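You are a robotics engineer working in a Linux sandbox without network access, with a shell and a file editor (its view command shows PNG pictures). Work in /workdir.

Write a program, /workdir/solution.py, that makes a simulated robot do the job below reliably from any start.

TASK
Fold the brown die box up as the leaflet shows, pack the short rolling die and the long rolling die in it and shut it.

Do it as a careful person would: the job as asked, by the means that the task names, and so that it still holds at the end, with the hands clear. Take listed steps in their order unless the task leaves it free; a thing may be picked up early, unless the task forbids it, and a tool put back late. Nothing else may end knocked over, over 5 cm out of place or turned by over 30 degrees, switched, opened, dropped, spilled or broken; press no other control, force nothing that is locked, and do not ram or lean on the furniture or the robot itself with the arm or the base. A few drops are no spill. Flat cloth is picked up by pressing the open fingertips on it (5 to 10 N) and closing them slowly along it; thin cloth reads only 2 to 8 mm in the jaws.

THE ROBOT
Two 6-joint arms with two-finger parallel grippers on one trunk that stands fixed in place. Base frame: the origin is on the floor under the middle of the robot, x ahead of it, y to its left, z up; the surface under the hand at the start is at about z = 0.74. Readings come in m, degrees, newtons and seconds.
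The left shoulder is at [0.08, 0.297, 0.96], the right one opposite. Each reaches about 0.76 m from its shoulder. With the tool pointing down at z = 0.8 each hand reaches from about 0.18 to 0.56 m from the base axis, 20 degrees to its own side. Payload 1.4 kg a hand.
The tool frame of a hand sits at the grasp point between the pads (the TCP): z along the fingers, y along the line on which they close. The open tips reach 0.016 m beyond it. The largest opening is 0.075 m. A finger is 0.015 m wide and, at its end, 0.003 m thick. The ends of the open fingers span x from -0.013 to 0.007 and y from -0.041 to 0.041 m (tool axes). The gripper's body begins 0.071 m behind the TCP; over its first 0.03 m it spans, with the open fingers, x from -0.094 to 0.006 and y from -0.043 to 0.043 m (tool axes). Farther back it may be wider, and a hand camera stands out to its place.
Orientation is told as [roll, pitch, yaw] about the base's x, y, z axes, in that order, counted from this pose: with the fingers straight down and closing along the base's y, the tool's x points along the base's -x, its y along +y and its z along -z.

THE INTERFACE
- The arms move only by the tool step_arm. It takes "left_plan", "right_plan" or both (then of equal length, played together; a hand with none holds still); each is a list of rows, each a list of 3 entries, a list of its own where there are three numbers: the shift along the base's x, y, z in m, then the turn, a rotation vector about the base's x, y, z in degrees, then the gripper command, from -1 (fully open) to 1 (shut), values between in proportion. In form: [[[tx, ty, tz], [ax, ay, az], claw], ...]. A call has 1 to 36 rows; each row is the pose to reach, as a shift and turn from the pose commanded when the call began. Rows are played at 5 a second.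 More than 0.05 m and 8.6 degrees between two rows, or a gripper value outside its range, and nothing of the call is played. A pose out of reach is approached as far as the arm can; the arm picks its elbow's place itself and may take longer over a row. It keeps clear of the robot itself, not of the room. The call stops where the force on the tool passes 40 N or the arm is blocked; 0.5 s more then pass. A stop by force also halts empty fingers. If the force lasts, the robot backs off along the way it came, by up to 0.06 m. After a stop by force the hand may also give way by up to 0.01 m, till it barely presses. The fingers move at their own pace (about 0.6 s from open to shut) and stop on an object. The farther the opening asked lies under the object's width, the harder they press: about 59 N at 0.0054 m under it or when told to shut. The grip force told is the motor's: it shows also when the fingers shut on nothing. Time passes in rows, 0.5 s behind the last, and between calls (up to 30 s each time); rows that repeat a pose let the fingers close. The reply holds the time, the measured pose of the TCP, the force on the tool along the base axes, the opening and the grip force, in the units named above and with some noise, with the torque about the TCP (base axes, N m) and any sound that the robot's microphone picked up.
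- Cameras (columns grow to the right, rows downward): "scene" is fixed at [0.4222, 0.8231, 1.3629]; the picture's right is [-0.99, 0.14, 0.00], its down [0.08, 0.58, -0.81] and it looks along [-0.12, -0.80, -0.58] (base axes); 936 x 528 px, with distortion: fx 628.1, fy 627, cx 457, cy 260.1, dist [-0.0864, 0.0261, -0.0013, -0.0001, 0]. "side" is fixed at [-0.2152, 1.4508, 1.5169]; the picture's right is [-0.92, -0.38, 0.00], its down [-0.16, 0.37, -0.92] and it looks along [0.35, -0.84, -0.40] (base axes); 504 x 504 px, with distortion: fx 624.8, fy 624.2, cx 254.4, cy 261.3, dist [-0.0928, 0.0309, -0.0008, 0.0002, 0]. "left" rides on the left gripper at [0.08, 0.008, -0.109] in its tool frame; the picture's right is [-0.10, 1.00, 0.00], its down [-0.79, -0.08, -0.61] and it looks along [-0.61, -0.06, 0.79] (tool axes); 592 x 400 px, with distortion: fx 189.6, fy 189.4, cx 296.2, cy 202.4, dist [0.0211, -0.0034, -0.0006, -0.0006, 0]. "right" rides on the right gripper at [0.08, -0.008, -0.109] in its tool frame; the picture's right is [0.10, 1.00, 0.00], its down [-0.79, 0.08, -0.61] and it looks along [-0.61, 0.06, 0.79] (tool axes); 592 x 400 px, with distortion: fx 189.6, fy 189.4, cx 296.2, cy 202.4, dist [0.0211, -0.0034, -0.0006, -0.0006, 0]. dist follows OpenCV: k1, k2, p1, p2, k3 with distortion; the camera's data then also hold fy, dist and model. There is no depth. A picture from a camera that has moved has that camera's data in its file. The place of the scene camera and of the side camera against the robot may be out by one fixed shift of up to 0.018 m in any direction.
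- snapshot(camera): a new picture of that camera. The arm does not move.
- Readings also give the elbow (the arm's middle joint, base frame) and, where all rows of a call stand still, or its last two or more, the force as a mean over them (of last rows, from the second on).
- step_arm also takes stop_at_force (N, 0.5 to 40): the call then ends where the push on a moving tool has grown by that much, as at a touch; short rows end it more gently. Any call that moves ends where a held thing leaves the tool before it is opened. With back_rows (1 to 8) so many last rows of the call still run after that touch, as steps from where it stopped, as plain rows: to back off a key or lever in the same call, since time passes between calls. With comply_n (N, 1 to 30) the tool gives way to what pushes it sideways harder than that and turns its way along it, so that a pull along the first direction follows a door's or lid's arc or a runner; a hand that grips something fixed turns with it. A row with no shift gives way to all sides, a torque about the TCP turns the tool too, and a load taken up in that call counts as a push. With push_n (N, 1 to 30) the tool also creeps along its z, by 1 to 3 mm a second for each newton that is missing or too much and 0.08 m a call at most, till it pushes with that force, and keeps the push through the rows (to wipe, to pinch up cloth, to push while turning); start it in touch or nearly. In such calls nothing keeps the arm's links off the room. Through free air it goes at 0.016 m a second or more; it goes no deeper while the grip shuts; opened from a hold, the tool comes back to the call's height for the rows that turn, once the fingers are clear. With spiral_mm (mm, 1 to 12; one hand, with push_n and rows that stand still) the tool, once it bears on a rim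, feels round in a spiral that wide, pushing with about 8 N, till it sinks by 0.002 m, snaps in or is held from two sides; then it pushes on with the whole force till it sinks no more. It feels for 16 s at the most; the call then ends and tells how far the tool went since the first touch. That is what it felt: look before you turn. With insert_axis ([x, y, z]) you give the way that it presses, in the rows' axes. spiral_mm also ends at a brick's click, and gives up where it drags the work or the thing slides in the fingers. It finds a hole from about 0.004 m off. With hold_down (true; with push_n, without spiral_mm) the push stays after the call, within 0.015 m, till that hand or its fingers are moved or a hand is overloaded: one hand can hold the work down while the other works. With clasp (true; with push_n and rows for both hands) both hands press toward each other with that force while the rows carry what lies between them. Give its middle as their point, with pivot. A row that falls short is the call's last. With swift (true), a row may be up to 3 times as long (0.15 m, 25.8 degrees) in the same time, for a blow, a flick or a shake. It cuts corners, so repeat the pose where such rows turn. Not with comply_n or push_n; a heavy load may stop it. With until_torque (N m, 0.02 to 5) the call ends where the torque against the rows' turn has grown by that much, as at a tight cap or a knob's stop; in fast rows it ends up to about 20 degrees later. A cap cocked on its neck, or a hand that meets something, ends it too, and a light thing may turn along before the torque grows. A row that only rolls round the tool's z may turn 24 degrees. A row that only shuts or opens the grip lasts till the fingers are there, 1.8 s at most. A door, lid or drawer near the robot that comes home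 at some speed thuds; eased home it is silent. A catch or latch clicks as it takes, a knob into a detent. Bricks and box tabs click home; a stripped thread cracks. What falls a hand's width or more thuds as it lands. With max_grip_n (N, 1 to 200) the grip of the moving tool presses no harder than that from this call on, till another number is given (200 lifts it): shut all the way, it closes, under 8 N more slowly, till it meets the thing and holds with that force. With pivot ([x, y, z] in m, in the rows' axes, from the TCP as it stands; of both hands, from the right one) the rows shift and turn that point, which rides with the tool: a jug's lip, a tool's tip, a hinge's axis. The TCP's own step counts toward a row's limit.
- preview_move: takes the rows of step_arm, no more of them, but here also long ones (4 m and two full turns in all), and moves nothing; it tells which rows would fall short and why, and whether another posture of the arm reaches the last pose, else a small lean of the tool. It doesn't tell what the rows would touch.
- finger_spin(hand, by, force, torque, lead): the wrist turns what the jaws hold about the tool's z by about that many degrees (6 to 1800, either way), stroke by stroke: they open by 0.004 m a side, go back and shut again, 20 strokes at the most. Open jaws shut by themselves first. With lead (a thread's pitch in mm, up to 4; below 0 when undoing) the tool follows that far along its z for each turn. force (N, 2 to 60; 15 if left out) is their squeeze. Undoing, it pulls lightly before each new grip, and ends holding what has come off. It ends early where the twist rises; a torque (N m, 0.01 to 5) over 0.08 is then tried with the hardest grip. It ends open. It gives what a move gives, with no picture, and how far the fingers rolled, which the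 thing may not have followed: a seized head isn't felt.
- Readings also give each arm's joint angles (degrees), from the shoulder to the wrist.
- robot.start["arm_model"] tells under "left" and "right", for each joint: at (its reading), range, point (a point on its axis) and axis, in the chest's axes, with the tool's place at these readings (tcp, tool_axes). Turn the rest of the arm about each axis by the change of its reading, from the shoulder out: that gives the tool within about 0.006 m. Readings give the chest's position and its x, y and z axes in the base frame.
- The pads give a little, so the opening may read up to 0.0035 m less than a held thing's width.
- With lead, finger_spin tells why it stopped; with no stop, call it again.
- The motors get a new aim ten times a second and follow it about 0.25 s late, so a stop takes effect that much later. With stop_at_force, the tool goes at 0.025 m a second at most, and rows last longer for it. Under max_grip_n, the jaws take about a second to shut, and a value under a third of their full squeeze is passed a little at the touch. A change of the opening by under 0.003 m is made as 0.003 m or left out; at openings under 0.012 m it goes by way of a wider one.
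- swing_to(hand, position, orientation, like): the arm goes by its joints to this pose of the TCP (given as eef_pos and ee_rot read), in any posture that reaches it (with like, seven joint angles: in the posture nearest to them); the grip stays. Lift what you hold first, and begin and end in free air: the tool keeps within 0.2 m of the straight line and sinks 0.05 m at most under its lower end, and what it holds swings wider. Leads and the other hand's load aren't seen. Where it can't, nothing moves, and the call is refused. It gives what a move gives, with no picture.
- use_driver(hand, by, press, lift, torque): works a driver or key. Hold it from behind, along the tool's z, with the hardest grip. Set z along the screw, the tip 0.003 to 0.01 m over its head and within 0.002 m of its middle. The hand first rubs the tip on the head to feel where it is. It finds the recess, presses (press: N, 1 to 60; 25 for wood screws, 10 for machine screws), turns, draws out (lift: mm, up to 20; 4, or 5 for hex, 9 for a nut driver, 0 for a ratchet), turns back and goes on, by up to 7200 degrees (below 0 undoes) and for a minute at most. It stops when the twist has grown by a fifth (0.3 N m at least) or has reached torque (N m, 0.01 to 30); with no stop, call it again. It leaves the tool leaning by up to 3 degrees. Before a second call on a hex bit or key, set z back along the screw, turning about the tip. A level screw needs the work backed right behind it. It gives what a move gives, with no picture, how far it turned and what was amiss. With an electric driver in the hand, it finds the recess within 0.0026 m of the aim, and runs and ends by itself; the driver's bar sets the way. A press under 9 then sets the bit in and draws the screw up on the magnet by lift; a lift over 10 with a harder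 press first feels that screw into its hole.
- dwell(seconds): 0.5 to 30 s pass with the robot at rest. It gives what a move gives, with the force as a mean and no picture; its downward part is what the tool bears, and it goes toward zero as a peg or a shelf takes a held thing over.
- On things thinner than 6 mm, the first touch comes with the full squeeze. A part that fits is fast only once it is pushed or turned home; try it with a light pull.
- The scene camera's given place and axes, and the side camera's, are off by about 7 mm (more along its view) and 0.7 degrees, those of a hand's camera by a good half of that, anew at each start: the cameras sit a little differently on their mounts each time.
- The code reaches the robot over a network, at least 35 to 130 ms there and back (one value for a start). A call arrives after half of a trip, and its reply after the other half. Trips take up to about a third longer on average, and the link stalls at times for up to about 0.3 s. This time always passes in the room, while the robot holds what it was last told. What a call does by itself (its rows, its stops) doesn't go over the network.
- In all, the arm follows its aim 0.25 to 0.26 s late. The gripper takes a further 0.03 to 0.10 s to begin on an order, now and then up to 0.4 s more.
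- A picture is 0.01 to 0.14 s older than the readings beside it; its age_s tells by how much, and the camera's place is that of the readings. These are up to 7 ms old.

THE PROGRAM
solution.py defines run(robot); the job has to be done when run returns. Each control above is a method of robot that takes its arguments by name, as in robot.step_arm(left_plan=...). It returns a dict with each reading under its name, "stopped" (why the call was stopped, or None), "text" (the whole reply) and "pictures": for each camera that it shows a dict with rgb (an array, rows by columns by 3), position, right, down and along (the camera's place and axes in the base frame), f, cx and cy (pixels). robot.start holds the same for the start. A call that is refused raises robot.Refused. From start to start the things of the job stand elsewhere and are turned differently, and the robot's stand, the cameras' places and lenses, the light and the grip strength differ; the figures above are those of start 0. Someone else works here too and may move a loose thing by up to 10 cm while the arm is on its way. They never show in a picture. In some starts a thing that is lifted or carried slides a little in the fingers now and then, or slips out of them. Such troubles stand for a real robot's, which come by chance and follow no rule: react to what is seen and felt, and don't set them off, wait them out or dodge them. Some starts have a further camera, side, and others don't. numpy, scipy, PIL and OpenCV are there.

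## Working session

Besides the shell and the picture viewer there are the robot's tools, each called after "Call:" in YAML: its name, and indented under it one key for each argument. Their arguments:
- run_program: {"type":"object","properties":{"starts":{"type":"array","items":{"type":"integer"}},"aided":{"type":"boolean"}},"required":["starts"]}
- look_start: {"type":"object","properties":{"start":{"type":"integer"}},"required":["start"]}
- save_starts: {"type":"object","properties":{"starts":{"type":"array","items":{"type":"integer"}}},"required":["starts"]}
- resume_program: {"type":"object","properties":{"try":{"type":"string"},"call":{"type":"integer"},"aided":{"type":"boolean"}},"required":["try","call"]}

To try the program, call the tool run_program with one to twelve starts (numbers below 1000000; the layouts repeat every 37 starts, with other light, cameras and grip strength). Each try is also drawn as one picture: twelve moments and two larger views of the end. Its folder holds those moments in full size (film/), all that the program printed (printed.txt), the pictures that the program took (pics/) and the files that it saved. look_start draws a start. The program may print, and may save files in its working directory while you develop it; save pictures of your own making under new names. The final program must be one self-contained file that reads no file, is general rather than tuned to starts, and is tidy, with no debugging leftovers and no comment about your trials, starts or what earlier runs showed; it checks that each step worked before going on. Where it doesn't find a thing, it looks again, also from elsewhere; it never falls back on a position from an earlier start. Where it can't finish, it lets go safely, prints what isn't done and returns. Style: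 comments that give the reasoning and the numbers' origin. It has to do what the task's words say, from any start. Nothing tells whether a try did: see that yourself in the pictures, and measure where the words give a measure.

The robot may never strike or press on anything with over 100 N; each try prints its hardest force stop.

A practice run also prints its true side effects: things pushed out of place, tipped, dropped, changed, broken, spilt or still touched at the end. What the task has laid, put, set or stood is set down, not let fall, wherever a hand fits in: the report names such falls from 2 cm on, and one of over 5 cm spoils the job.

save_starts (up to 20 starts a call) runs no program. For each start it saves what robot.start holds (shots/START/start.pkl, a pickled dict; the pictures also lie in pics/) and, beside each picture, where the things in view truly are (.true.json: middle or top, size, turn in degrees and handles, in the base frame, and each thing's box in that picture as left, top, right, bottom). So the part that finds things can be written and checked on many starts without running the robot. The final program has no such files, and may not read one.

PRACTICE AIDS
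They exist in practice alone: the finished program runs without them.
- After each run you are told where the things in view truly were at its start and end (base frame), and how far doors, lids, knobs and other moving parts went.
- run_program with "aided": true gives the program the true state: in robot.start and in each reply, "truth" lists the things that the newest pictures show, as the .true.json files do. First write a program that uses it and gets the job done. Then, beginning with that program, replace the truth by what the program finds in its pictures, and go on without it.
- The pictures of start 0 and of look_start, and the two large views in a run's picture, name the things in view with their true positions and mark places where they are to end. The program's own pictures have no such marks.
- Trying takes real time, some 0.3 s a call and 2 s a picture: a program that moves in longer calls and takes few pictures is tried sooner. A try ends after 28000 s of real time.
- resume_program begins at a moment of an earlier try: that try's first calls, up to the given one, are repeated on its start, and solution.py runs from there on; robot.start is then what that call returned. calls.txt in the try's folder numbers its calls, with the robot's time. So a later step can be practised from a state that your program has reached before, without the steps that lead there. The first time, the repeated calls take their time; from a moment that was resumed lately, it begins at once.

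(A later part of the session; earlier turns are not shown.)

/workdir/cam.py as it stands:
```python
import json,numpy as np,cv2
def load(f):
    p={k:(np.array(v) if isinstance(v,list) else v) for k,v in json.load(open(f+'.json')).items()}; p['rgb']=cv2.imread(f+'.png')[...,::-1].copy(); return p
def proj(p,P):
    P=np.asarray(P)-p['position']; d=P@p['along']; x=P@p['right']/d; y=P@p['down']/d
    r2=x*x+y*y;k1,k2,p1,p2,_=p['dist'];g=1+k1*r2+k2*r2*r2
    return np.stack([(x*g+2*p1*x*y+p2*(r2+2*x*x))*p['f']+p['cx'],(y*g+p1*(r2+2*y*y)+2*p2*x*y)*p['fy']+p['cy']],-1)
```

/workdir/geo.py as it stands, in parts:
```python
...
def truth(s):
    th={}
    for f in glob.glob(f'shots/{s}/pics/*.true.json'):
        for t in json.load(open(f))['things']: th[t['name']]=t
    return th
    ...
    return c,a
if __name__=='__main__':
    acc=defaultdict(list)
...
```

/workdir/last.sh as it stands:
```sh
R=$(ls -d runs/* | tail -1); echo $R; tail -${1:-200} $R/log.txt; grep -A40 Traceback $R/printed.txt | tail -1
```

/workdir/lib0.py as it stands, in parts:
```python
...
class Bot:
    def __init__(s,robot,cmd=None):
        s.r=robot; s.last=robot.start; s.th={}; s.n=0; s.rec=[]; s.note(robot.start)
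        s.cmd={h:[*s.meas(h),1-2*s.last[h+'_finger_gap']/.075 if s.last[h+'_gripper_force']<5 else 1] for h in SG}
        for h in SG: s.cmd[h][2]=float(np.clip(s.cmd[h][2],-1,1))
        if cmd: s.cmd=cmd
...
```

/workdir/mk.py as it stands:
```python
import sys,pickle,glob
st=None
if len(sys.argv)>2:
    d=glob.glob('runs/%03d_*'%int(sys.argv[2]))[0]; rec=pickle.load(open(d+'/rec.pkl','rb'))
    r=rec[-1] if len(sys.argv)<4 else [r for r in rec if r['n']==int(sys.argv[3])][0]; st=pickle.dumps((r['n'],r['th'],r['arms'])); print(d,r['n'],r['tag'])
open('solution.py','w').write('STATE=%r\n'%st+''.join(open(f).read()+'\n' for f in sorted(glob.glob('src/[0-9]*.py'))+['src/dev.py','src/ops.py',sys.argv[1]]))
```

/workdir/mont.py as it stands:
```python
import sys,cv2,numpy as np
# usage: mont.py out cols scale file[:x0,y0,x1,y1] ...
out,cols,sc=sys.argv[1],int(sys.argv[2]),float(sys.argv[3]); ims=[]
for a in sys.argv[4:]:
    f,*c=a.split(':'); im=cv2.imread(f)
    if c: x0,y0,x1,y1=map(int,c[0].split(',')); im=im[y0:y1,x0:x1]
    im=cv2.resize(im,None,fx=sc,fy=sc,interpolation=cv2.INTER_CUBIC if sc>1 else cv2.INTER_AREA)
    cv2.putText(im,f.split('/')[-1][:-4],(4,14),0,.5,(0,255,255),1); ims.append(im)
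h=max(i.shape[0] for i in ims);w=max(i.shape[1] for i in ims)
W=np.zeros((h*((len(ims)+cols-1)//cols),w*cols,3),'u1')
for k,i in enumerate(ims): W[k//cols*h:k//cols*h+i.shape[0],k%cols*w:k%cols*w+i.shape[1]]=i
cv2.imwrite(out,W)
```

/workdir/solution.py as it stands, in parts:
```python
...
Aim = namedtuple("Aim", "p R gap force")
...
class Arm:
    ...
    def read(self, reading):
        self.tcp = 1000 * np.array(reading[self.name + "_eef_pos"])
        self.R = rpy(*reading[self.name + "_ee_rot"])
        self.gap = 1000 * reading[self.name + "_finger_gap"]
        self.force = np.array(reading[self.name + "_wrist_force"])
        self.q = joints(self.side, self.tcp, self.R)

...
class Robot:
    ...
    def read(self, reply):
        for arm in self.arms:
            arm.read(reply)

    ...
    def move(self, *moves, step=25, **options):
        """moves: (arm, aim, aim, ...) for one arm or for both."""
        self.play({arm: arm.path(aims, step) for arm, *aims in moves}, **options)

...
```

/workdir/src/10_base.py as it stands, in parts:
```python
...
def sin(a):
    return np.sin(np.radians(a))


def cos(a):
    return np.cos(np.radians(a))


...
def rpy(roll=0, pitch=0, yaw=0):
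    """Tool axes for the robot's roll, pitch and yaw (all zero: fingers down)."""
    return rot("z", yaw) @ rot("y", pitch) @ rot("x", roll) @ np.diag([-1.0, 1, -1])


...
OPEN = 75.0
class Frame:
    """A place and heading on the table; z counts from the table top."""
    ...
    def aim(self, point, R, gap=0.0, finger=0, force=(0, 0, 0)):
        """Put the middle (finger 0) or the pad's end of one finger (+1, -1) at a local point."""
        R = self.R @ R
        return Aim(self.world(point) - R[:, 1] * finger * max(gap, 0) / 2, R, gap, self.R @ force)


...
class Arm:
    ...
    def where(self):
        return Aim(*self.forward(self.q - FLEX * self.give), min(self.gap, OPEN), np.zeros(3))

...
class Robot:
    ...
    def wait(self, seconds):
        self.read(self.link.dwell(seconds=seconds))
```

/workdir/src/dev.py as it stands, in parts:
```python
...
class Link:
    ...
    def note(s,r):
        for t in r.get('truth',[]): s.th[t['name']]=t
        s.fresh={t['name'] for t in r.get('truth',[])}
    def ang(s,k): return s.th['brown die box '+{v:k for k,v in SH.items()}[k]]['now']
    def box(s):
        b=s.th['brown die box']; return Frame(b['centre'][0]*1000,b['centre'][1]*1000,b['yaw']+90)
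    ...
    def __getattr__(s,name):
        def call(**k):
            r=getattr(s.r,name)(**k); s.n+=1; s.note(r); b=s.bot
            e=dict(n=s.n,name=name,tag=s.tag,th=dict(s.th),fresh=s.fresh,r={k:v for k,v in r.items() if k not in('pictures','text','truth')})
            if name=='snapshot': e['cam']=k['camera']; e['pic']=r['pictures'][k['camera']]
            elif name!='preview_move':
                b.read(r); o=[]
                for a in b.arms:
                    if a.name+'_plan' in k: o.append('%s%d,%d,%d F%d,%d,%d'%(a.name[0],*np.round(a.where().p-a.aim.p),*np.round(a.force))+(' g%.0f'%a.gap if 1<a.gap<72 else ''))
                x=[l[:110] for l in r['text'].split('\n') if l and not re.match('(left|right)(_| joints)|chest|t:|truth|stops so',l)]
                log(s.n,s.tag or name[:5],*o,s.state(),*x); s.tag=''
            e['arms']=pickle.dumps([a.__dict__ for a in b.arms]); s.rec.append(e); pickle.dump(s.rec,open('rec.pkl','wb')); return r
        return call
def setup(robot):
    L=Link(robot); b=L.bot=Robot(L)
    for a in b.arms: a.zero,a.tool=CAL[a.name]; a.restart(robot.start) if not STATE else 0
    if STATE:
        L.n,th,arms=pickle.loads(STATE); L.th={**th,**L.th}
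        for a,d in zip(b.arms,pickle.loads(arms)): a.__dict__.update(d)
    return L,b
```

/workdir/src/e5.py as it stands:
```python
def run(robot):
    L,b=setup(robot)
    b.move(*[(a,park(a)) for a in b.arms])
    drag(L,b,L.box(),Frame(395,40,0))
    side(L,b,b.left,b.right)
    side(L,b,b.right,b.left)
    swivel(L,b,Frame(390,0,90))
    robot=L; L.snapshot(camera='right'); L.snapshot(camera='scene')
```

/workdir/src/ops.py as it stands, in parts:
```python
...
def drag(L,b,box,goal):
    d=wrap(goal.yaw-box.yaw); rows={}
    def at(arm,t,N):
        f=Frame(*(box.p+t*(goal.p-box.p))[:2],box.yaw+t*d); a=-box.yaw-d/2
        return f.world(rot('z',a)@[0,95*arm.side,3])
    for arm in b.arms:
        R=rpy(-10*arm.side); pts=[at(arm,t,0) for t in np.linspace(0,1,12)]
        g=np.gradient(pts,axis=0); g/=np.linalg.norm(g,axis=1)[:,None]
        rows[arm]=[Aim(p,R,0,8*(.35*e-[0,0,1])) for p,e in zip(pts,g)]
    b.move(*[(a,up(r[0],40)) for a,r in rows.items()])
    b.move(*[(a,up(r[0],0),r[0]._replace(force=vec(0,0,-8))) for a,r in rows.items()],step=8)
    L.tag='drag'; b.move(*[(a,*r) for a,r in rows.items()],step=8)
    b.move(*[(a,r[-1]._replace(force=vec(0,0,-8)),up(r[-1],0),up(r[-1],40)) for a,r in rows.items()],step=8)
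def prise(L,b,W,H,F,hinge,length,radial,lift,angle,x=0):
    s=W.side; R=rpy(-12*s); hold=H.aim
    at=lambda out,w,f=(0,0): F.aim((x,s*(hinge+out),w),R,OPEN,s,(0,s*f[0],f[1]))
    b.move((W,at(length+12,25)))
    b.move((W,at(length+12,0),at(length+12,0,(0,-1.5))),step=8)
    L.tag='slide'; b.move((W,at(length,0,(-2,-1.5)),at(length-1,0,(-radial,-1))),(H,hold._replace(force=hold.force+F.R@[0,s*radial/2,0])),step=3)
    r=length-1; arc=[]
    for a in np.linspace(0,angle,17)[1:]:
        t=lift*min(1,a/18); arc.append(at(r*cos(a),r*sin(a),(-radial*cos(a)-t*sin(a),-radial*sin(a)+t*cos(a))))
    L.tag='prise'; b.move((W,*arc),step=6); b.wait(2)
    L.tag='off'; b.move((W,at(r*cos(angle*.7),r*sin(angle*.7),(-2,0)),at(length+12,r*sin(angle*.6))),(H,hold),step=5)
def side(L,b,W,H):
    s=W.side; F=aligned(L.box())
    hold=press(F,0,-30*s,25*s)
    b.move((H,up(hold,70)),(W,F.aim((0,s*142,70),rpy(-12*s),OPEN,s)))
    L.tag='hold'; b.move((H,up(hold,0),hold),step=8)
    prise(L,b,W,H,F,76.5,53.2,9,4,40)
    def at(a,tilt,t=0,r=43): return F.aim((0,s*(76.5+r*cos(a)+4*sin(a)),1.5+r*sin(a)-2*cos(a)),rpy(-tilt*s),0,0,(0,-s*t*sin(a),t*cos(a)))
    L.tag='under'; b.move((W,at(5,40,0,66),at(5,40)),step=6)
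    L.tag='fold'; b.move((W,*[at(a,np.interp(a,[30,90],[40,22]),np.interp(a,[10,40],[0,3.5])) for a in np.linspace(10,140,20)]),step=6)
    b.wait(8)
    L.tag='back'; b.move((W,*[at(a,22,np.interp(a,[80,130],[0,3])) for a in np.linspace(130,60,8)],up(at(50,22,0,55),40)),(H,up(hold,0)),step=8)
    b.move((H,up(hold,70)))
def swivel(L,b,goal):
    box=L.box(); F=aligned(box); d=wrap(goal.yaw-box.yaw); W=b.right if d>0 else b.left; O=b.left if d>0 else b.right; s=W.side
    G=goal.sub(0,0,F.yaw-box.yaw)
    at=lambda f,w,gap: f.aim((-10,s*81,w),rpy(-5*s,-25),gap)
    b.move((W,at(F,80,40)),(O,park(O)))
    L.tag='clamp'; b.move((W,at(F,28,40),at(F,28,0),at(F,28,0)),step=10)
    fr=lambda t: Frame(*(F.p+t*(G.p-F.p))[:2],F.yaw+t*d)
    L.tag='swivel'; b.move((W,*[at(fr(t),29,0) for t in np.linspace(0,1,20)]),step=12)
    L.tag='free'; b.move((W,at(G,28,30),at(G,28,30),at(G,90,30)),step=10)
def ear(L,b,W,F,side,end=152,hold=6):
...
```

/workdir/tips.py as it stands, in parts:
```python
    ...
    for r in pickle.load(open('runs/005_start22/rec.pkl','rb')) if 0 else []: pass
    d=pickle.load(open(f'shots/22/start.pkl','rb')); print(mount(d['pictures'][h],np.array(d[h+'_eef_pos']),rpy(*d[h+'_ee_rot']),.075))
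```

```bash
cd /workdir && python3 - <<'EOF'
s=open('src/dev.py').read()
s=s.replace("pickle.dumps([a.__dict__ for a in b.arms])","pickle.dumps([{**a.__dict__,'aim':tuple(a.aim)} for a in b.arms])")
s=s.replace("a.__dict__.update(d)","a.__dict__.update(d); a.aim=Aim(*a.aim)")
s=s.replace("    def box(s):","    def expect(s,f):\n        if hasattr(s.r,'setbox'): s.r.setbox(f); s.note(s.r.reply())\n    def box(s):")
open('src/dev.py','w').write(s)
s=open('src/ops.py').read()
s=s.replace("    L.tag='drag'; b.move(*[(a,*r) for a,r in rows.items()],step=8)","    L.tag='drag'; b.move(*[(a,*r) for a,r in rows.items()],step=8); L.expect(goal)")
s=s.replace("    L.tag='free';","    L.expect(goal); L.tag='free';")
open('src/ops.py','w').write(s)
EOF
cat > dry.py <<'EOF'
"""dry run of solution.py on an ideal robot: reach, row limits, arm-to-arm clearance"""
import numpy as np,pickle,os,sys,copy
from geo import truth
src=open('solution.py').read(); th0=truth(22); st0=pickle.load(open('shots/22/start.pkl','rb'))
os.makedirs('/tmp/dry',exist_ok=True); os.chdir('/tmp/dry')
G={'__name__':'sol'}; exec(compile(src,'solution.py','exec'),G)
from scipy.spatial.transform import Rotation as Ro
def seg(a,b,r,n): return [(*(np.array(a)+t*(np.array(b)-a)),r) for t in np.linspace(0,1,n)]
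def hand(gap):
    s=seg([-44,0,-166],[-44,0,-110],33,4)+seg([80,0,-109],[80,0,-109],22,1)+seg([0,0,-140],[70,0,-115],8,5)
    for x in (-79,-55,-33,-9): s+=seg([x,-30,-86],[x,30,-86],17,4)
    for f in (-1,1):
        for d,x0,t in ((3,-9,3),(12,-17,5),(25,-28,7),(38,-38,10),(50,-49,14),(65,-65,19)): s+=seg([2-t/4,f*(gap+t)/2,16-d],[x0,f*(gap+t)/2,16-d],t/2+1,2+d//10)
    return np.array(s)
def spheres(side,p,R,gap):
    q=G['joints'](side,p,R); pts=G['chain'](side,q)[0]; h=hand(gap); h[:,:3]=h[:,:3]@R.T+p
    return np.vstack([h,seg(pts[1],pts[2],38,8),seg(pts[2],pts[3],35,9),seg(pts[3],pts[4],36,4)]),q
class Fake:
    class Refused(Exception): pass
    def __init__(s):
        s.th=copy.deepcopy(th0); s.t=0; s.c={h:[np.array(st0[h+'_eef_pos'])*1000,G['rpy'](*st0[h+'_ee_rot']),75] for h in('left','right')}
        if G['STATE']:
            n,s.th,arms=pickle.loads(G['STATE'])
            for d in pickle.loads(arms): s.c[d['name']]=[*d['command'],max(d['aim'][2],0)]
        s.start=s.reply()
    def setbox(s,f): s.th['brown die box']={**s.th['brown die box'],'centre':[f.p[0]/1000,f.p[1]/1000,.741],'yaw':f.yaw-90}
    def reply(s,text=''):
        r=dict(stopped=None,text=text,truth=list(s.th.values()),pictures=st0['pictures'],t=s.t)
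        for h,(p,R,g) in s.c.items():
            r[h+'_eef_pos']=p/1000; r[h+'_ee_rot']=Ro.from_matrix(R@np.diag([-1.,1,-1])).as_euler('xyz',degrees=True); r[h+'_finger_gap']=g/1000; r[h+'_wrist_force']=np.zeros(3); r[h+'_gripper_force']=0
        return r
    def step_arm(s,**k):
        c0=dict(s.c); plans={h:k[h+'_plan'] for h in s.c if h+'_plan' in k}; cl=1e9; mg=1e9; low=1e9
        for i in range(len(list(plans.values())[0])):
            for h,pl in plans.items():
                t,a,g=pl[i]; n=[c0[h][0]+np.array(t)*1000,G['turn'](a)@c0[h][1],37.5*(1-g)]
                if np.linalg.norm(n[0]-s.c[h][0])>50 or np.linalg.norm(G['rotvec'](n[1]@s.c[h][1].T))>8.6: print('ROW TOO LONG',i,h,np.linalg.norm(n[0]-s.c[h][0]),np.linalg.norm(G['rotvec'](n[1]@s.c[h][1].T)))
                s.c[h]=n
            (A,qa),(B,qb)=spheres(1,*s.c['left']),spheres(-1,*s.c['right'])
            cl=min(cl,(np.linalg.norm(A[:,None,:3]-B[None,:,:3],axis=2)-A[:,None,3]-B[None,:,3]).min())
            for h,q in(('left',qa),('right',qb)):
                if h in plans: mg=min(mg,(q-G['LIMITS'][0]).min(),(G['LIMITS'][1]-q).min())
        s.t+=.2*(i+1)+.6; return s.reply('clear %d margin %d T%d'%(cl,mg,s.t))
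    def dwell(s,seconds): s.t+=seconds; return s.reply()
    def snapshot(s,camera): return s.reply()
try: G['run'](Fake())
finally:
    import re
    for l in open('log.txt'):
        m=re.search(r'clear (-?\d+) margin (-?\d+)',l)
        if m and(len(sys.argv)>1 or int(m[1])<25 or int(m[2])<8): print(' '.join(l.split()[:2]),l[m.start():].strip())
    print('last:',l.split()[:2],l.split()[-1])
EOF
python3 mk.py src/e5.py; python3 dry.py
```

```text
23 slide clear 21 margin 54 T65
24 prise clear 21 margin 55 T69
last: ['35', 'free'] T105
```

Call:
run_program:
  starts: [22]
  aided: true

```text
start 22: the program crashed; ended at 14 s after 4 calls; force stops 0; side effects: die box right side is still touched; die box left side is still touched; picture: runs/017_start22/film.png
truly, at the start (base frame, m): brown die box middle [0.362, -0.063, 0.741], turned -86.0 degrees; short rolling die middle [0.464, 0.232, 0.748], turned -105.0 degrees; brown die box inside top [0.364, -0.063, 0.743], turned -86.0 degrees; long rolling die middle [0.285, -0.327, 0.748], turned -23.0 degrees; brown die box left side middle [0.355, 0.04, 0.741], turned to -0.0 degrees (shut 90.0, open 0.0); brown die box left front ear middle [0.272, 0.033, 0.741], turned to -0.0 degrees (shut 90.0, open 0.0); brown die box left back ear middle [0.437, 0.046, 0.741], turned to 0.0 degrees (shut 90.0, open 0.0); brown die box front wall middle [0.279, -0.07, 0.741], turned to -0.0 degrees (shut 90.0, open 0.0); brown die box right front ear middle [0.288, -0.172, 0.741], turned to -0.0 degrees (shut 90.0, open 0.0); brown die box right side middle [0.37, -0.166, 0.741], turned to -0.0 degrees (shut 90.0, open 0.0); brown die box wall top middle [0.25, -0.072, 0.741], turned to -0.0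 degrees (shut 90.0, open 0.0); brown die box back wall middle [0.446, -0.057, 0.741], turned to -0.0 degrees (shut 90.0, open 0.0); brown die box left lid wing middle [0.519, 0.039, 0.741], turned to 0.0 degrees (shut 90.0, open 0.0); brown die box inner wall middle [0.22, -0.074, 0.741], turned to -0.0 degrees (shut 90.0, open 0.0); brown die box right back ear middle [0.453, -0.16, 0.741], turned to 0.0 degrees (shut 90.0, open 0.0); brown die box lid middle [0.523, -0.051, 0.741], turned to -0.0 degrees (shut 90.0, open 0.0)
truly, at the end (base frame, m): brown die box middle [0.393, 0.026, 0.741], turned -87.0 degrees; short rolling die middle [0.464, 0.232, 0.748], turned -105.0 degrees; brown die box inside top [0.395, 0.026, 0.743], turned -87.0 degrees; long rolling die middle [0.285, -0.327, 0.748], turned -23.0 degrees; brown die box right side middle [0.398, -0.077, 0.741], turned to -0.0 degrees (shut 90.0, open 0.0); brown die box left side middle [0.387, 0.129, 0.741], turned to -0.0 degrees (shut 90.0, open 0.0); brown die box left back ear middle [0.47, 0.133, 0.742], turned to 0.2 degrees (shut 90.0, open 0.0); brown die box right front ear middle [0.316, -0.081, 0.742], turned to 0.1 degrees (shut 90.0, open 0.0); brown die box right back ear middle [0.481, -0.072, 0.742], turned to 0.1 degrees (shut 90.0, open 0.0); brown die box left front ear middle [0.305, 0.124, 0.742], turned to 0.2 degrees (shut 90.0, open 0.0); brown die box front wall middle [0.31, 0.022, 0.742], turned to 0.0 degrees (shut 90.0, open 0.0); brown die box back wall middle [0.476, 0.031, 0.741], turned to 0.0 degrees (shut 90.0, open 0.0); brown die box wall top middle [0.28, 0.02, 0.742], turned to 0.0 degrees (shut 90.0, open 0.0); brown die box left lid wing middle [0.552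, 0.125, 0.742], turned to 0.0 degrees (shut 90.0, open 0.0); brown die box right lid wing middle [0.561, -0.056, 0.742], turned to 0.0 degrees (shut 90.0, open 0.0); brown die box inner wall middle [0.25, 0.018, 0.742], turned to 0.0 degrees (shut 90.0, open 0.0)
truly, parts that move: brown die box left side turns from 90 (shut) to 0 (open) degrees: -0 at the start, -0 to -0 on the way, -0 at the end; brown die box left front ear turns from 90 (shut) to 0 (open) degrees: -0 at the start, -0 to 0.2 on the way, 0.2 at the end; brown die box left back ear turns from 90 (shut) to 0 (open) degrees: 0 at the start, 0 to 0.2 on the way, 0.2 at the end; brown die box front wall turns from 90 (shut) to 0 (open) degrees: -0 at the start, -0 to -0 on the way, 0 at the end; brown die box right front ear turns from 90 (shut) to 0 (open) degrees: -0 at the start, -0 to 0.1 on the way, 0.1 at the end; brown die box right side turns from 90 (shut) to 0 (open) degrees: -0 at the start, -0 to -0 on the way, -0 at the end; brown die box wall top turns from 90 (shut) to 0 (open) degrees: -0 at the start, -0 to -0 on the way, 0 at the end; brown die box back wall turns from 90 (shut) to 0 (open) degrees: -0 at the start, -0 to -0 on the way, 0 at the end
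Traceback (most recent call last):
  File "solution.py", line 348, in run
    drag(L,b,L.box(),Frame(395,40,0))
    ~~~~^^^^^^^^^^^^^^^^^^^^^^^^^^^^^
  File "solution.py", line 298, in drag
    L.tag='drag'; b.move(*[(a,*r) for a,r in rows.items()],step=8); L.expect(goal)
                                                                    ~~~~~~~~^^^^^^
  File "solution.py", line 252, in expect
    if hasattr(s.r,'setbox'): s.r.setbox(f); s.note(s.r.reply())
                              ~~~~~~~~~~^^^
TypeError: Robot.__getattr__.<locals>.call() takes 0 positional arguments but 1 was given
```

```bash
cd /workdir && sh last.sh
```

```text
runs/017_start22
1 step_ l0,0,1 F8,-2,2 r-2,-1,1 F3,1,1 @=362,-63,0 d4 t0
2 step_ l1,0,-1 F-3,4,3 r0,3,1 F-4,-2,1 
3 step_ l-2,-1,-1 F0,1,11 r-3,3,-2 F-1,0,10 
4 drag l-4,2,-1 F2,-3,4 r-1,-5,-3 F-3,-6,9 @=393,26,0 d3 t0
TypeError: Robot.__getattr__.<locals>.call() takes 0 positional arguments but 1 was given
```

```bash
cd /workdir && sed -i "s/if hasattr(s.r,'setbox')/if type(s.r).__name__=='Fake'/" src/dev.py && python3 mk.py src/e5.py
```

```text
(no output)
```

Call:
run_program:
  starts: [22]
  aided: true

```text
start 22: the program ran to its end; ended at 111 s after 37 calls; force stops 0; side effects: none; picture: runs/018_start22/film.png
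truly, at the start (base frame, m): brown die box middle [0.362, -0.063, 0.741], turned -86.0 degrees; short rolling die middle [0.464, 0.232, 0.748], turned -105.0 degrees; brown die box inside top [0.364, -0.063, 0.743], turned -86.0 degrees; long rolling die middle [0.285, -0.327, 0.748], turned -23.0 degrees; brown die box left side middle [0.355, 0.04, 0.741], turned to -0.0 degrees (shut 90.0, open 0.0); brown die box left front ear middle [0.272, 0.033, 0.741], turned to -0.0 degrees (shut 90.0, open 0.0); brown die box left back ear middle [0.437, 0.046, 0.741], turned to 0.0 degrees (shut 90.0, open 0.0); brown die box front wall middle [0.279, -0.07, 0.741], turned to -0.0 degrees (shut 90.0, open 0.0); brown die box right front ear middle [0.288, -0.172, 0.741], turned to -0.0 degrees (shut 90.0, open 0.0); brown die box right side middle [0.37, -0.166, 0.741], turned to -0.0 degrees (shut 90.0, open 0.0); brown die box wall top middle [0.25, -0.072, 0.741], turned to -0.0 degrees (shut 90.0, open 0.0); brown die box back wall middle [0.446, -0.057, 0.741], turned to -0.0 degrees (shut 90.0, open 0.0); brown die box left lid wing middle [0.519, 0.039, 0.741], turned to 0.0 degrees (shut 90.0, open 0.0); brown die box inner wall middle [0.22, -0.074, 0.741], turned to -0.0 degrees (shut 90.0, open 0.0); brown die box right back ear middle [0.453, -0.16, 0.741], turned to 0.0 degrees (shut 90.0, open 0.0); brown die box lid middle [0.523, -0.051, 0.741], turned to -0.0 degrees (shut 90.0, open 0.0)
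truly, at the end (base frame, m): brown die box middle [0.393, 0.026, 0.741], turned -87.0 degrees; short rolling die middle [0.464, 0.232, 0.748], turned -105.0 degrees; brown die box inside top [0.394, 0.026, 0.743], turned -87.0 degrees; long rolling die middle [0.285, -0.327, 0.748], turned -23.0 degrees; brown die box right back ear middle [0.48, -0.072, 0.742], turned to 0.1 degrees (shut 90.0, open 0.0); brown die box back wall middle [0.476, 0.031, 0.742], turned to 0.0 degrees (shut 90.0, open 0.0); brown die box right lid wing middle [0.561, -0.056, 0.742], turned to 0.0 degrees (shut 90.0, open 0.0); brown die box right side middle [0.398, -0.077, 0.742], turned to 0.0 degrees (shut 90.0, open 0.0); brown die box lid middle [0.554, 0.034, 0.742], turned to -0.0 degrees (shut 90.0, open 0.0); brown die box left back ear middle [0.471, 0.112, 0.768], turned to -1.0 degrees (shut 90.0, open 0.0); brown die box left side middle [0.388, 0.107, 0.768], turned to 80.2 degrees (shut 90.0, open 0.0); brown die box lid flap middle [0.627, 0.038, 0.742], turned to -0.0 degrees (shut 90.0, open 0.0); brown die box right front ear middle [0.315, -0.081, 0.742], turned to 0.1 degrees (shut 90.0, open 0.0); brown die box left lid wing middle [0.552, 0.125, 0.742], turned to 0.0 degrees (shut 90.0, open 0.0); brown die box front wall middle [0.309, 0.022, 0.742], turned to 0.0 degrees (shut 90.0, open 0.0); brown die box wall top middle [0.279, 0.021, 0.742], turned to -0.0 degrees (shut 90.0, open 0.0)
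truly, parts that move: brown die box left side turns from 90 (shut) to 0 (open) degrees: -0 at the start, -0 to 136.2 on the way, 80.2 at the end; brown die box left front ear turns from 90 (shut) to 0 (open) degrees: -0 at the start, -3.4 to 0.1 on the way, -1 at the end; brown die box left back ear turns from 90 (shut) to 0 (open) degrees: 0 at the start, -3.4 to 0.1 on the way, -1 at the end; brown die box front wall turns from 90 (shut) to 0 (open) degrees: -0 at the start, -0 to -0 on the way, 0 at the end; brown die box right front ear turns from 90 (shut) to 0 (open) degrees: -0 at the start, -0 to 0.1 on the way, 0.1 at the end; brown die box right side turns from 90 (shut) to 0 (open) degrees: -0 at the start, -0 to 0.1 on the way, 0 at the end; brown die box wall top turns from 90 (shut) to 0 (open) degrees: -0 at the start, -0 to -0 on the way, -0 at the end; brown die box back wall turns from 90 (shut) to 0 (open) degrees: -0 at the start, -0 to 0.1 on the way, 0 at the end
```

```bash
cd /workdir && sh last.sh
```

```text
runs/018_start22
1 step_ l0,0,0 F4,-2,1 r-3,-1,0 F4,1,1 @=362,-63,0 d4 t0
2 step_ l1,0,-1 F-5,4,2 r1,3,1 F-4,-2,1 
3 step_ l-3,-2,-1 F-2,1,12 r-3,2,-2 F-1,1,10 
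4 drag l-4,3,-2 F1,-2,4 r-1,-5,-3 F-4,-7,9 @=393,27,0 d3 t0
5 step_ l0,2,-1 F2,0,-5 r0,-1,-3 F1,0,-2 @=393,27,1 d3 t0
6 step_ l-1,1,-4 F4,-1,-2 r-1,2,1 F1,0,-1 
7 hold r-4,4,0 F1,1,25 @=393,27,0 d3 t0
8 step_ l-1,2,-3 F-2,0,4 
9 step_ l-2,2,-3 F-4,1,5 
10 slide l-3,0,-3 F-3,10,2 r-3,5,0 F2,-4,24 
11 prise l-2,-1,1 F-4,10,1 Ls=43
12 dwell 
13 off l0,1,0 F5,-2,-1 r-4,4,0 F0,0,24 Ls=20
14 under l-4,6,-6 F1,3,2 Ls=16
15 fold l0,-2,1 F-5,4,5 Ls=136 Lf=-2 Lb=-2
16 dwell Lf=-3 Lb=-3
17 back l-1,0,0 F0,-1,-3 r-4,1,-3 F-3,-3,1 Ls=80 Lf=-1 Lb=-1
18 step_ r0,3,1 F1,0,-3 
19 step_ l-2,-1,1 F-2,1,1 r-2,-2,-6 F5,3,-3 
20 hold l-3,-5,0 F3,-2,25 
21 step_ r-1,-2,-2 F-1,0,2 
22 step_ r-4,-3,-5 F-1,0,4 
23 slide l-1,-5,0 F-1,4,26 r-1,42,9 F-3,-1,0 
24 prise r3,49,12 F-5,-3,-1 
25 dwell 
26 off l-2,-4,0 F0,1,26 r1,1,-2 F5,2,-1 
27 under r-3,0,-3 F-7,-3,4 
28 fold r1,9,-4 F-2,-2,1 
29 dwell 
30 back l-3,-2,-2 F-2,2,4 r2,0,-2 F2,1,-4 @=393,26,0 d3 t0
31 step_ l-2,-2,1 F0,0,-3 
32 step_ l0,2,-1 F1,-2,-2 r-1,2,-2 F4,1,-1 g40 
33 clamp r-1,1,-3 F-1,0,3 
34 swivel r-1,2,1 F-9,-5,0 
35 free r-3,3,-2 F-2,0,-3 g30 
```

```bash
cd /workdir && python3 - <<'EOF'
s=open('src/ops.py').read()
a=s.index('def prise'); e=s.index('def side')
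s=s[:a]+'''def prise(L,b,W,H,F,hinge,length,radial,lift,angle,x=0):
    s=W.side; R=rpy(-12*s); hold=H.aim; dz=0
    at=lambda out,w,f=(0,0),gap=OPEN: F.aim((x,s*(hinge+out),w+dz),R,gap,s,(0,s*f[0],f[1]))
    b.move((W,at(length+11,25)))
    L.tag='touch'; b.move((W,at(length+11,0),at(length+11,0,(0,-7))),step=8); dz=W.where().p[2]-W.aim.p[2]
    L.tag='slide'; b.move((W,at(length+11,0,(-1,-3)),at(length-1,0,(-3.5,-3)),at(length-1,0,(-radial,-2))),(H,hold._replace(force=hold.force+F.R@[0,s*radial/2,0])),step=3)
    r=length-1; arc=[]
    for a in np.linspace(0,angle,17)[1:]:
        t=lift*min(1,a/18); arc.append(at(r*cos(a),r*sin(a),(-radial*cos(a)-t*sin(a),-radial*sin(a)+t*cos(a))))
    L.tag='prise'; b.move((W,*arc),step=6); b.wait(2)
    h=r*sin(angle*.7)
    L.tag='off'; b.move((W,at(r*cos(angle*.7),h,(-2,0)),at(length+12,h),at(length+16,h+5,gap=0)),(H,hold),step=6)
'''+s[e:]
open('src/ops.py','w').write(s)
EOF
cat > src/e5.py <<'EOF'
def run(robot):
    L,b=setup(robot)
    side(L,b,b.right,b.left)
    swivel(L,b,Frame(390,0,90))
    L.snapshot(camera='right'); L.snapshot(camera='scene')
EOF
python3 mk.py src/e5.py 18 18; python3 dry.py
```

```text
runs/018_start22 18 
24 prise clear 14 margin 57 T17
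last: ['35', 'free'] T54
```

Call:
resume_program:
  try: "018_start22"
  call: 18
  aided: true

```text
start 22: the program ran to its end; ended at 113 s after 19 calls; force stops 0; side effects: none; picture: runs/019_start22/film.png
truly, at the start (base frame, m): brown die box middle [0.362, -0.063, 0.741], turned -86.0 degrees; short rolling die middle [0.464, 0.232, 0.748], turned -105.0 degrees; brown die box inside top [0.364, -0.063, 0.743], turned -86.0 degrees; long rolling die middle [0.285, -0.327, 0.748], turned -23.0 degrees; brown die box left side middle [0.355, 0.04, 0.741], turned to -0.0 degrees (shut 90.0, open 0.0); brown die box left front ear middle [0.272, 0.033, 0.741], turned to -0.0 degrees (shut 90.0, open 0.0); brown die box left back ear middle [0.437, 0.046, 0.741], turned to 0.0 degrees (shut 90.0, open 0.0); brown die box front wall middle [0.279, -0.07, 0.741], turned to -0.0 degrees (shut 90.0, open 0.0); brown die box right front ear middle [0.288, -0.172, 0.741], turned to -0.0 degrees (shut 90.0, open 0.0); brown die box right side middle [0.37, -0.166, 0.741], turned to -0.0 degrees (shut 90.0, open 0.0); brown die box wall top middle [0.25, -0.072, 0.741], turned to -0.0 degrees (shut 90.0, open 0.0); brown die box back wall middle [0.446, -0.057, 0.741], turned to -0.0 degrees (shut 90.0, open 0.0); brown die box left lid wing middle [0.519, 0.039, 0.741], turned to 0.0 degrees (shut 90.0, open 0.0); brown die box inner wall middle [0.22, -0.074, 0.741], turned to -0.0 degrees (shut 90.0, open 0.0); brown die box right back ear middle [0.453, -0.16, 0.741], turned to 0.0 degrees (shut 90.0, open 0.0); brown die box lid middle [0.523, -0.051, 0.741], turned to -0.0 degrees (shut 90.0, open 0.0)
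truly, at the end (base frame, m): brown die box middle [0.399, -0.014, 0.742], turned 2.0 degrees; short rolling die middle [0.406, 0.275, 0.748], turned -156.0 degrees; brown die box inside top [0.399, -0.012, 0.743], turned 2.0 degrees; long rolling die middle [0.285, -0.327, 0.748], turned -23.0 degrees; brown die box right side middle [0.48, -0.011, 0.768], turned to 79.6 degrees (shut 90.0, open 0.0); brown die box right front ear middle [0.483, -0.094, 0.767], turned to -1.3 degrees (shut 90.0, open 0.0); brown die box right back ear middle [0.478, 0.071, 0.768], turned to -1.3 degrees (shut 90.0, open 0.0); brown die box front wall middle [0.402, -0.097, 0.742], turned to 0.0 degrees (shut 90.0, open 0.0); brown die box wall top middle [0.403, -0.127, 0.742], turned to -0.0 degrees (shut 90.0, open 0.0); brown die box back wall middle [0.396, 0.069, 0.742], turned to -0.1 degrees (shut 90.0, open 0.0); brown die box left side middle [0.318, -0.017, 0.768], turned to 79.9 degrees (shut 90.0, open 0.0); brown die box inner wall middle [0.404, -0.157, 0.742], turned to -0.0 degrees (shut 90.0, open 0.0); brown die box left front ear middle [0.32, -0.099, 0.768], turned to -1.0 degrees (shut 90.0, open 0.0); brown die box left back ear middle [0.314, 0.066, 0.768], turned to -1.0 degrees (shut 90.0, open 0.0); brown die box right lid wing middle [0.484, 0.153, 0.742], turned to 0.1 degrees (shut 90.0, open 0.0); brown die box lid flap middle [0.391, 0.22, 0.742], turned to -0.0 degrees (shut 90.0, open 0.0)
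truly, parts that move: brown die box left side turns from 90 (shut) to 0 (open) degrees: -0 at the start, -0 to 136.2 on the way, 79.9 at the end; brown die box left front ear turns from 90 (shut) to 0 (open) degrees: -0 at the start, -3.4 to 0.1 on the way, -1 at the end; brown die box left back ear turns from 90 (shut) to 0 (open) degrees: 0 at the start, -3.4 to 0.1 on the way, -1 at the end; brown die box front wall turns from 90 (shut) to 0 (open) degrees: -0 at the start, -0 to -0 on the way, 0 at the end; brown die box right front ear turns from 90 (shut) to 0 (open) degrees: -0 at the start, -1.5 to 0.1 on the way, -1.3 at the end; brown die box right side turns from 90 (shut) to 0 (open) degrees: -0 at the start, -0 to 135.1 on the way, 79.6 at the end; brown die box wall top turns from 90 (shut) to 0 (open) degrees: -0 at the start, -0 to -0 on the way, -0 at the end; brown die box back wall turns from 90 (shut) to 0 (open) degrees: -0 at the start, -0.1 to 0.9 on the way, -0.1 at the end
```

```bash
cd /workdir && sh last.sh
```

```text
runs/019_start22
19 step_ l-1,-1,0 F-2,1,1 r-2,-2,-6 F4,3,-3 Ls=80 Lf=-1 Lb=-1 @=393,27,0 d3 t0
20 hold l-2,-4,0 F4,-2,25 
21 step_ r-2,-1,-2 F0,-1,3 
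22 touch r-2,-4,-4 F-4,-2,9 
23 slide l-2,-5,0 F1,5,25 r-6,3,0 F-6,-12,4 
24 prise r-4,-2,-7 F1,-9,-2 Rs=28
25 dwell 
26 off l-3,-5,0 F1,1,24 r-2,-1,-2 F9,3,-4 Rs=10
27 under r-3,-8,-4 F0,-4,2 Rs=9
28 fold r-2,6,3 F-6,-4,6 Rs=135 Rf=-1 Rb=-1
29 dwell Rf=-2 Rb=-2
30 back l-3,-2,-2 F1,0,3 r2,-1,0 F4,2,-3 Rs=80 Rf=-1 Rb=-1
31 step_ l-4,-3,2 F0,1,-3 @=392,27,1 d3 t0
32 step_ l-3,0,0 F4,-2,0 r-3,-1,-2 F3,3,-1 g40 
33 clamp r-1,0,-3 F-1,-1,2 g2 Rs=86 @=391,15,1 d5 t0
34 swivel r-1,3,0 F-7,-4,-1 g2 Rs=84 B=1 @=399,-14,6 d92 t2
35 free r-1,2,-2 F3,1,-2 g30 Rs=80 B=0 @=399,-14,1 d92 t0
```

```bash
cd /workdir && ls runs/019_start22/pics/*.png && python3 mont.py v/m.png 2 1.5 $(ls runs/019_start22/pics/*_right.png | tail -1) $(ls runs/019_start22/pics/*_scene.png | tail -1):150,100,742,500
```

```text
runs/019_start22/pics/052_right.png
runs/019_start22/pics/053_scene.png
```

View /workdir/v/m.png

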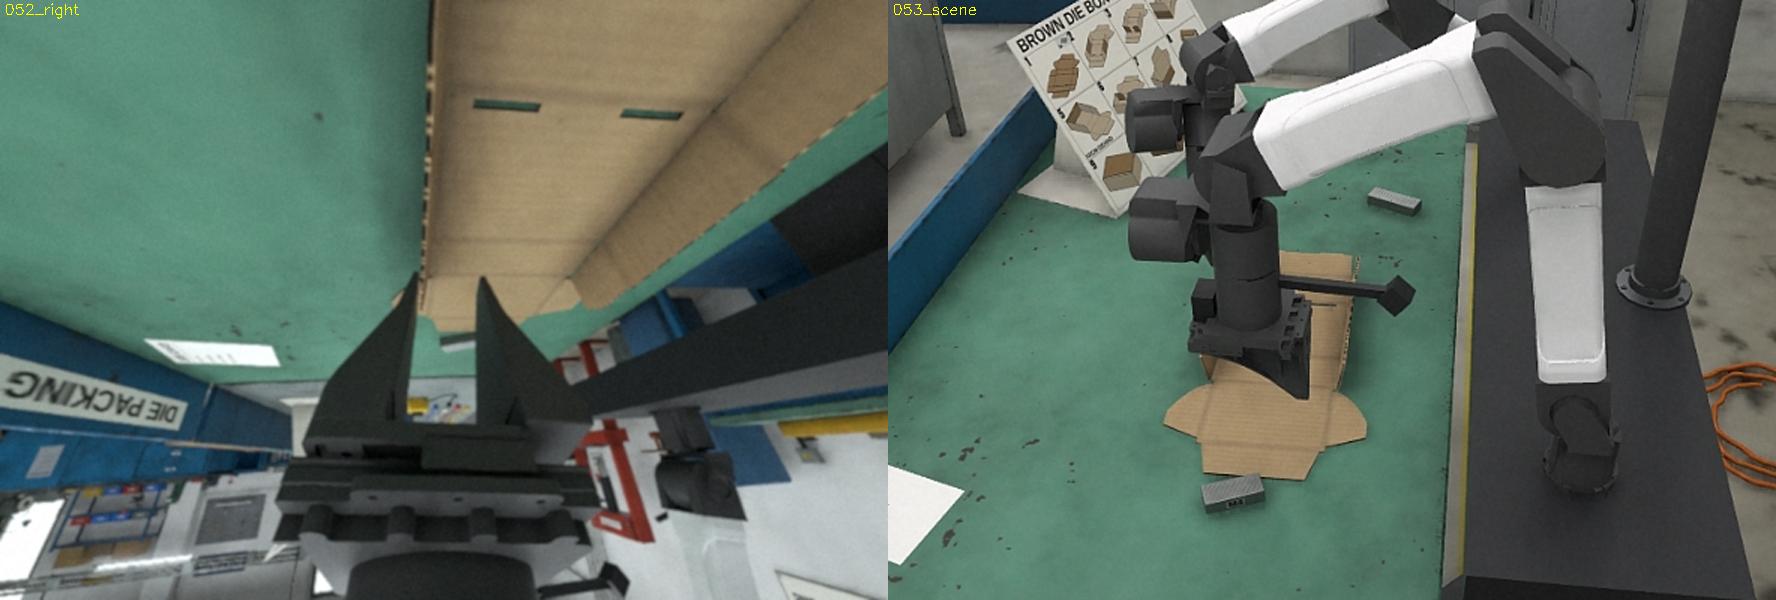

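```bash
cd /workdir
cat fit0.py; cat old/a2.py; cat tips.py; cat runs/019_start22/pics/052_right.json
```

```text
import numpy as np,cv2
from scipy.spatial.transform import Rotation as Ro
from scipy.ndimage import map_coordinates,gaussian_filter
from cam import proj
half=[(-165.5,0),(-165.5,25),(-168.5,27),(-168.5,57),(-165.5,59),(-165.5,71),(-116.5,75),(-109.7,75),(-109.7,78),None,(-111.7,80),(-111.7,119),(-92,127.8),(-54,127.8),None,(-53,129.7),(53,129.7),None,(54,127.8),(92,127.8),(111.7,119),(111.7,80),None,
 (114.5,74),(118.6,87),(130,98.5),(145,109),(162.6,118),(186,118),(203,74),None,(213,68.5),(256,56.8),(256,0)]
def model():
    P=[];N=[]
    def seg(a,b):
        a,b=np.array(a,float),np.array(b,float); L=np.linalg.norm(b-a)
        if L<7: return
        for t in np.linspace(2.5,L-2.5,max(2,int(L/3))):
            d=(b-a)/L
            for s in(1,-1): P.append((a+t*d)*[1,s]); N.append(np.array([-d[1],d[0]])*[1,s])
    for a,b in zip(half,half[1:]):
        if a and b: seg(a,b)
    S=[(-52,23.5),(-48,23.5),(-48,60),(-52,60),(-52,23.5)]
    for a,b in zip(S,S[1:]): seg(a,b)
    P=np.array(P);N=np.array(N)
    return np.c_[P,0*P[:,0]+3]/1000,np.c_[N,0*P[:,0]]
MP,MN=model()
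def moved(p,x,piv):
    R=Ro.from_rotvec(x[3:]).as_matrix(); q=dict(p); q['position']=R@(p['position']-piv)+piv+x[:3]
    for k in('right','down','along'): q[k]=R@p[k]
    return q
def fit(p,c,B,piv):
    P=MP@B.T+c; N=MN@B.T; f=p['rgb'].astype('f4'); S=gaussian_filter(f[...,0]-.7*f[...,1]-.0*f[...,2],.7); lum=gaussian_filter(f[...,1],1); x=np.zeros(6)
    for rad in (22,16,10,6,4,3,3,2,2):
        q=moved(p,x,piv); X=proj(q,P); n=proj(q,P+N*.001)-X; t=proj(q,P+np.cross(N,[0,0,1])*.001)-X; t/=np.linalg.norm(t,axis=1)[:,None]; n-=t*(n*t).sum(1)[:,None]; n/=np.linalg.norm(n,axis=1)[:,None]
        d=np.arange(-rad-1,rad+1.1,.5); Y=X[:,None]+d[None,:,None]*n[:,None]
        v=map_coordinates(S,[Y[...,1],Y[...,0]],order=1,cval=np.nan); g=np.nan_to_num(v[:,:-2]-v[:,2:]); k=g[:,1:-1].argmax(1)+1; i=np.arange(len(k))
        a,b_,c_=g[i,k-1],g[i,k],g[i,k+1]; e=d[k+1]+.25*np.clip((a-c_)/(a-2*b_+c_-1e-9),-1,1)
        Yo=X+(e+4)[:,None]*n; out=map_coordinates(lum,[Yo[:,1],Yo[:,0]],order=1)
        ok=(b_>.35*np.percentile(b_,90))&((P-q['position'])@q['along']>.03)&(out>45)
        J=np.stack([((proj(moved(p,x+1e-5*np.eye(6)[j],piv),P)-X)*n).sum(1)/1e-5 for j in range(6)],1)
        w=ok*1.; pr=np.diag([1/.01]*3+[1/.07]*3)**2
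        for it in range(5):
            dx=np.linalg.solve(J.T@(J*w[:,None])+pr,J.T@(w*e)-pr@x); r=e-J@dx; w=ok/(1+(r/(rad/5))**2)
        x=x+dx
    return x,r,ok,moved(p,x,piv),P
if __name__=='__main__':
    import pickle,sys
    from lib0 import *
    from geo import truth,frame
    c,a=frame(truth(int(sys.argv[1].split('start')[1]))); B=rot('z',np.degrees(a)); c=np.r_[c,.74]
    rec=[r for r in pickle.load(open(sys.argv[1]+'/rec.pkl','rb')) if r['tag']=='snap' and r['cam'] in SG]
    for h in SG:
      for r in rec:
        if r['cam']!=h: continue
        p=r['pic']; R=rpy(*r['r'][h+'_ee_rot']); tcp=np.array(r['r'][h+'_eef_pos'])
        x,res,ok,q,P=fit(p,c,B,tcp)
        print(h[0],r['n'],'dTCP',np.round(x[:3]*1000,1),'dR',np.round(np.degrees(x[3:]),1),'tool',np.round(R.T@np.degrees(x[3:]),1),ok.sum(),'%.2f'%np.median(abs(res[ok])),qmeas(h,r['r']).round())
from fit0 import *
from lib0 import *
from geo import truth,frame
from scipy.optimize import least_squares
import sys
c,a=frame(truth(22)); B=rot('z',np.degrees(a)); c=np.r_[c,.74]
rec=[r for d in sys.argv[1:] for r in pickle.load(open(d+'/rec.pkl','rb')) if r['tag']=='snap' and r['cam'] in SG]
def frames(h,q):
    a,j2,j3,j4,j5,j6=q; A=rot('z',a); o=[np.array([.06,.3*SG[h],.96])]; ax=[A[:,2]]; p=o[0]+A@[.02,0,0]
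    o.append(p);ax.append(A[:,1]); A=A@rot('y',j2); p=p+A@[0,0,.264]; o.append(p);ax.append(A[:,1]); A=A@rot('y',j3-90); p=p+A@[.245,0,.06]; o.append(p);ax.append(A[:,1]); A=A@rot('y',j4); p=p+A@[.074,0,0]
    o.append(p);ax.append(A[:,2]); A=A@rot('z',j5); o.append(p);ax.append(A[:,0]); return np.array(o),np.array(ax),A
def grav(h,q):
    o,ax,A=frames(h,q); M=[(1.3,(o[1]+o[2])/2,1),(1.,(o[2]+o[3])/2,2),(.45,(o[3]+o[4])/2,3),(.4,o[4],4),(.7,o[4]+A@[.08,0,0],5)]
    return np.array([sum(np.cross(p-o[j],[0,0,-9.8*m])@ax[j] for m,p,k in M if k>=j) for j in range(6)])
for h in SG:
    D=[]
    for r in rec:
        if r['cam']!=h: continue
        p=r['pic']; R=rpy(*r['r'][h+'_ee_rot']); tcp=np.array(r['r'][h+'_eef_pos'])
        x,res,ok,q,P=fit(p,c,B,tcp); qm=qmeas(h,r['r'])
        D.append((qm,tcp,R,x,grav(h,qm),np.sign(ik(h,*r['cmd'][h][:2])[0]-qm)))
    print(np.round([d[4] for d in D[:3]],2))
    def res(z,mode,pr=True):
        o=[]
        for qm,tcp,R,x,g,s in D:
            dq=z[:6].copy()
            if mode>0: dq+=z[12:18]*g
            if mode>1: dq+=z[18:24]*s
            p0,R0_=fk(h,qm); p1,R1=fk(h,qm+dq)
            o.append(np.r_[(p1-p0+R1@z[6:9]/1000-x[:3])*1000,3*(rv(R1@R0_.T)+R1@z[9:12]-np.degrees(x[3:]))])
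        return np.r_[np.ravel(o),z[:6]/3,z[6:9]/3,z[9:12]/.4,z[12:]/1] if pr else np.array(o)/[1,1,1,3,3,3]
    for mode in(0,1,2):
        z=least_squares(res,np.zeros(24),args=(mode,)).x; print(h,mode,np.round(z,2).reshape(4,6)[:2+mode].tolist(),'rms',np.round(res(z,mode,False).std(0),2))
from cam import *
from lib0 import *
from scipy.ndimage import map_coordinates,gaussian_filter
from scipy.optimize import least_squares
def tip_px(p,X):
    g=gaussian_filter(p['rgb'].astype('f4').max(2),.5)
    xs=X[0]+np.arange(-14,14.01,.25); ys=X[1]+np.arange(-14,20.01,.25)
    v=map_coordinates(g,np.meshgrid(ys,xs,indexing='ij'),order=1)
    dark=np.percentile(v[-24:],15); m=v<(dark+np.median(v[:48]))/2
    n,l=cv2.connectedComponents(m.astype('u1')); k=np.bincount(l[-1][l[-1]>0]).argmax(); m=l==k
    top=np.argmax(m.sum(1)>=4); return np.array([xs[m[top+8]].mean(),ys[top]])
def mount(p,t,R,gap):
    T=np.array([[.005,y*(gap/2+.0015),.016] for y in(-1,1)]); X=proj(p,t+T@R.T); Y=np.array([tip_px(p,x) for x in X])
    s=least_squares(lambda d:(proj(p,t+(T-d)@R.T)-Y).ravel(),np.zeros(3),x_scale=.001)
    return s.x,s.fun
if __name__=='__main__':
  for h in SG:
    o=[]
    for s in range(37):
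        d=pickle.load(open(f'shots/{s}/start.pkl','rb'))
        try: x,f=mount(d['pictures'][h],np.array(d[h+'_eef_pos']),rpy(*d[h+'_ee_rot']),.075)
        except: continue
        if abs(f).max()<1: o.append(x*1000)
    print(h,len(o),np.round(np.mean(o,0),1),np.round(np.std(o,0),1))
    for r in pickle.load(open('runs/005_start22/rec.pkl','rb')) if 0 else []: pass
    d=pickle.load(open(f'shots/22/start.pkl','rb')); print(mount(d['pictures'][h],np.array(d[h+'_eef_pos']),rpy(*d[h+'_ee_rot']),.075))
{"position": [0.4884, -0.1337, 0.9131], "right": [-0.9915, -0.1299, -0.0074], "down": [-0.0662, 0.4544, 0.8883], "along": [-0.112, 0.8813, -0.4591], "f": 189.6, "cx": 296.2, "cy": 202.4, "fy": 189.4, "dist": [0.0211, -0.0034, -0.0006, -0.0006, 0], "model": "radial", "age_s": 0.022}
```

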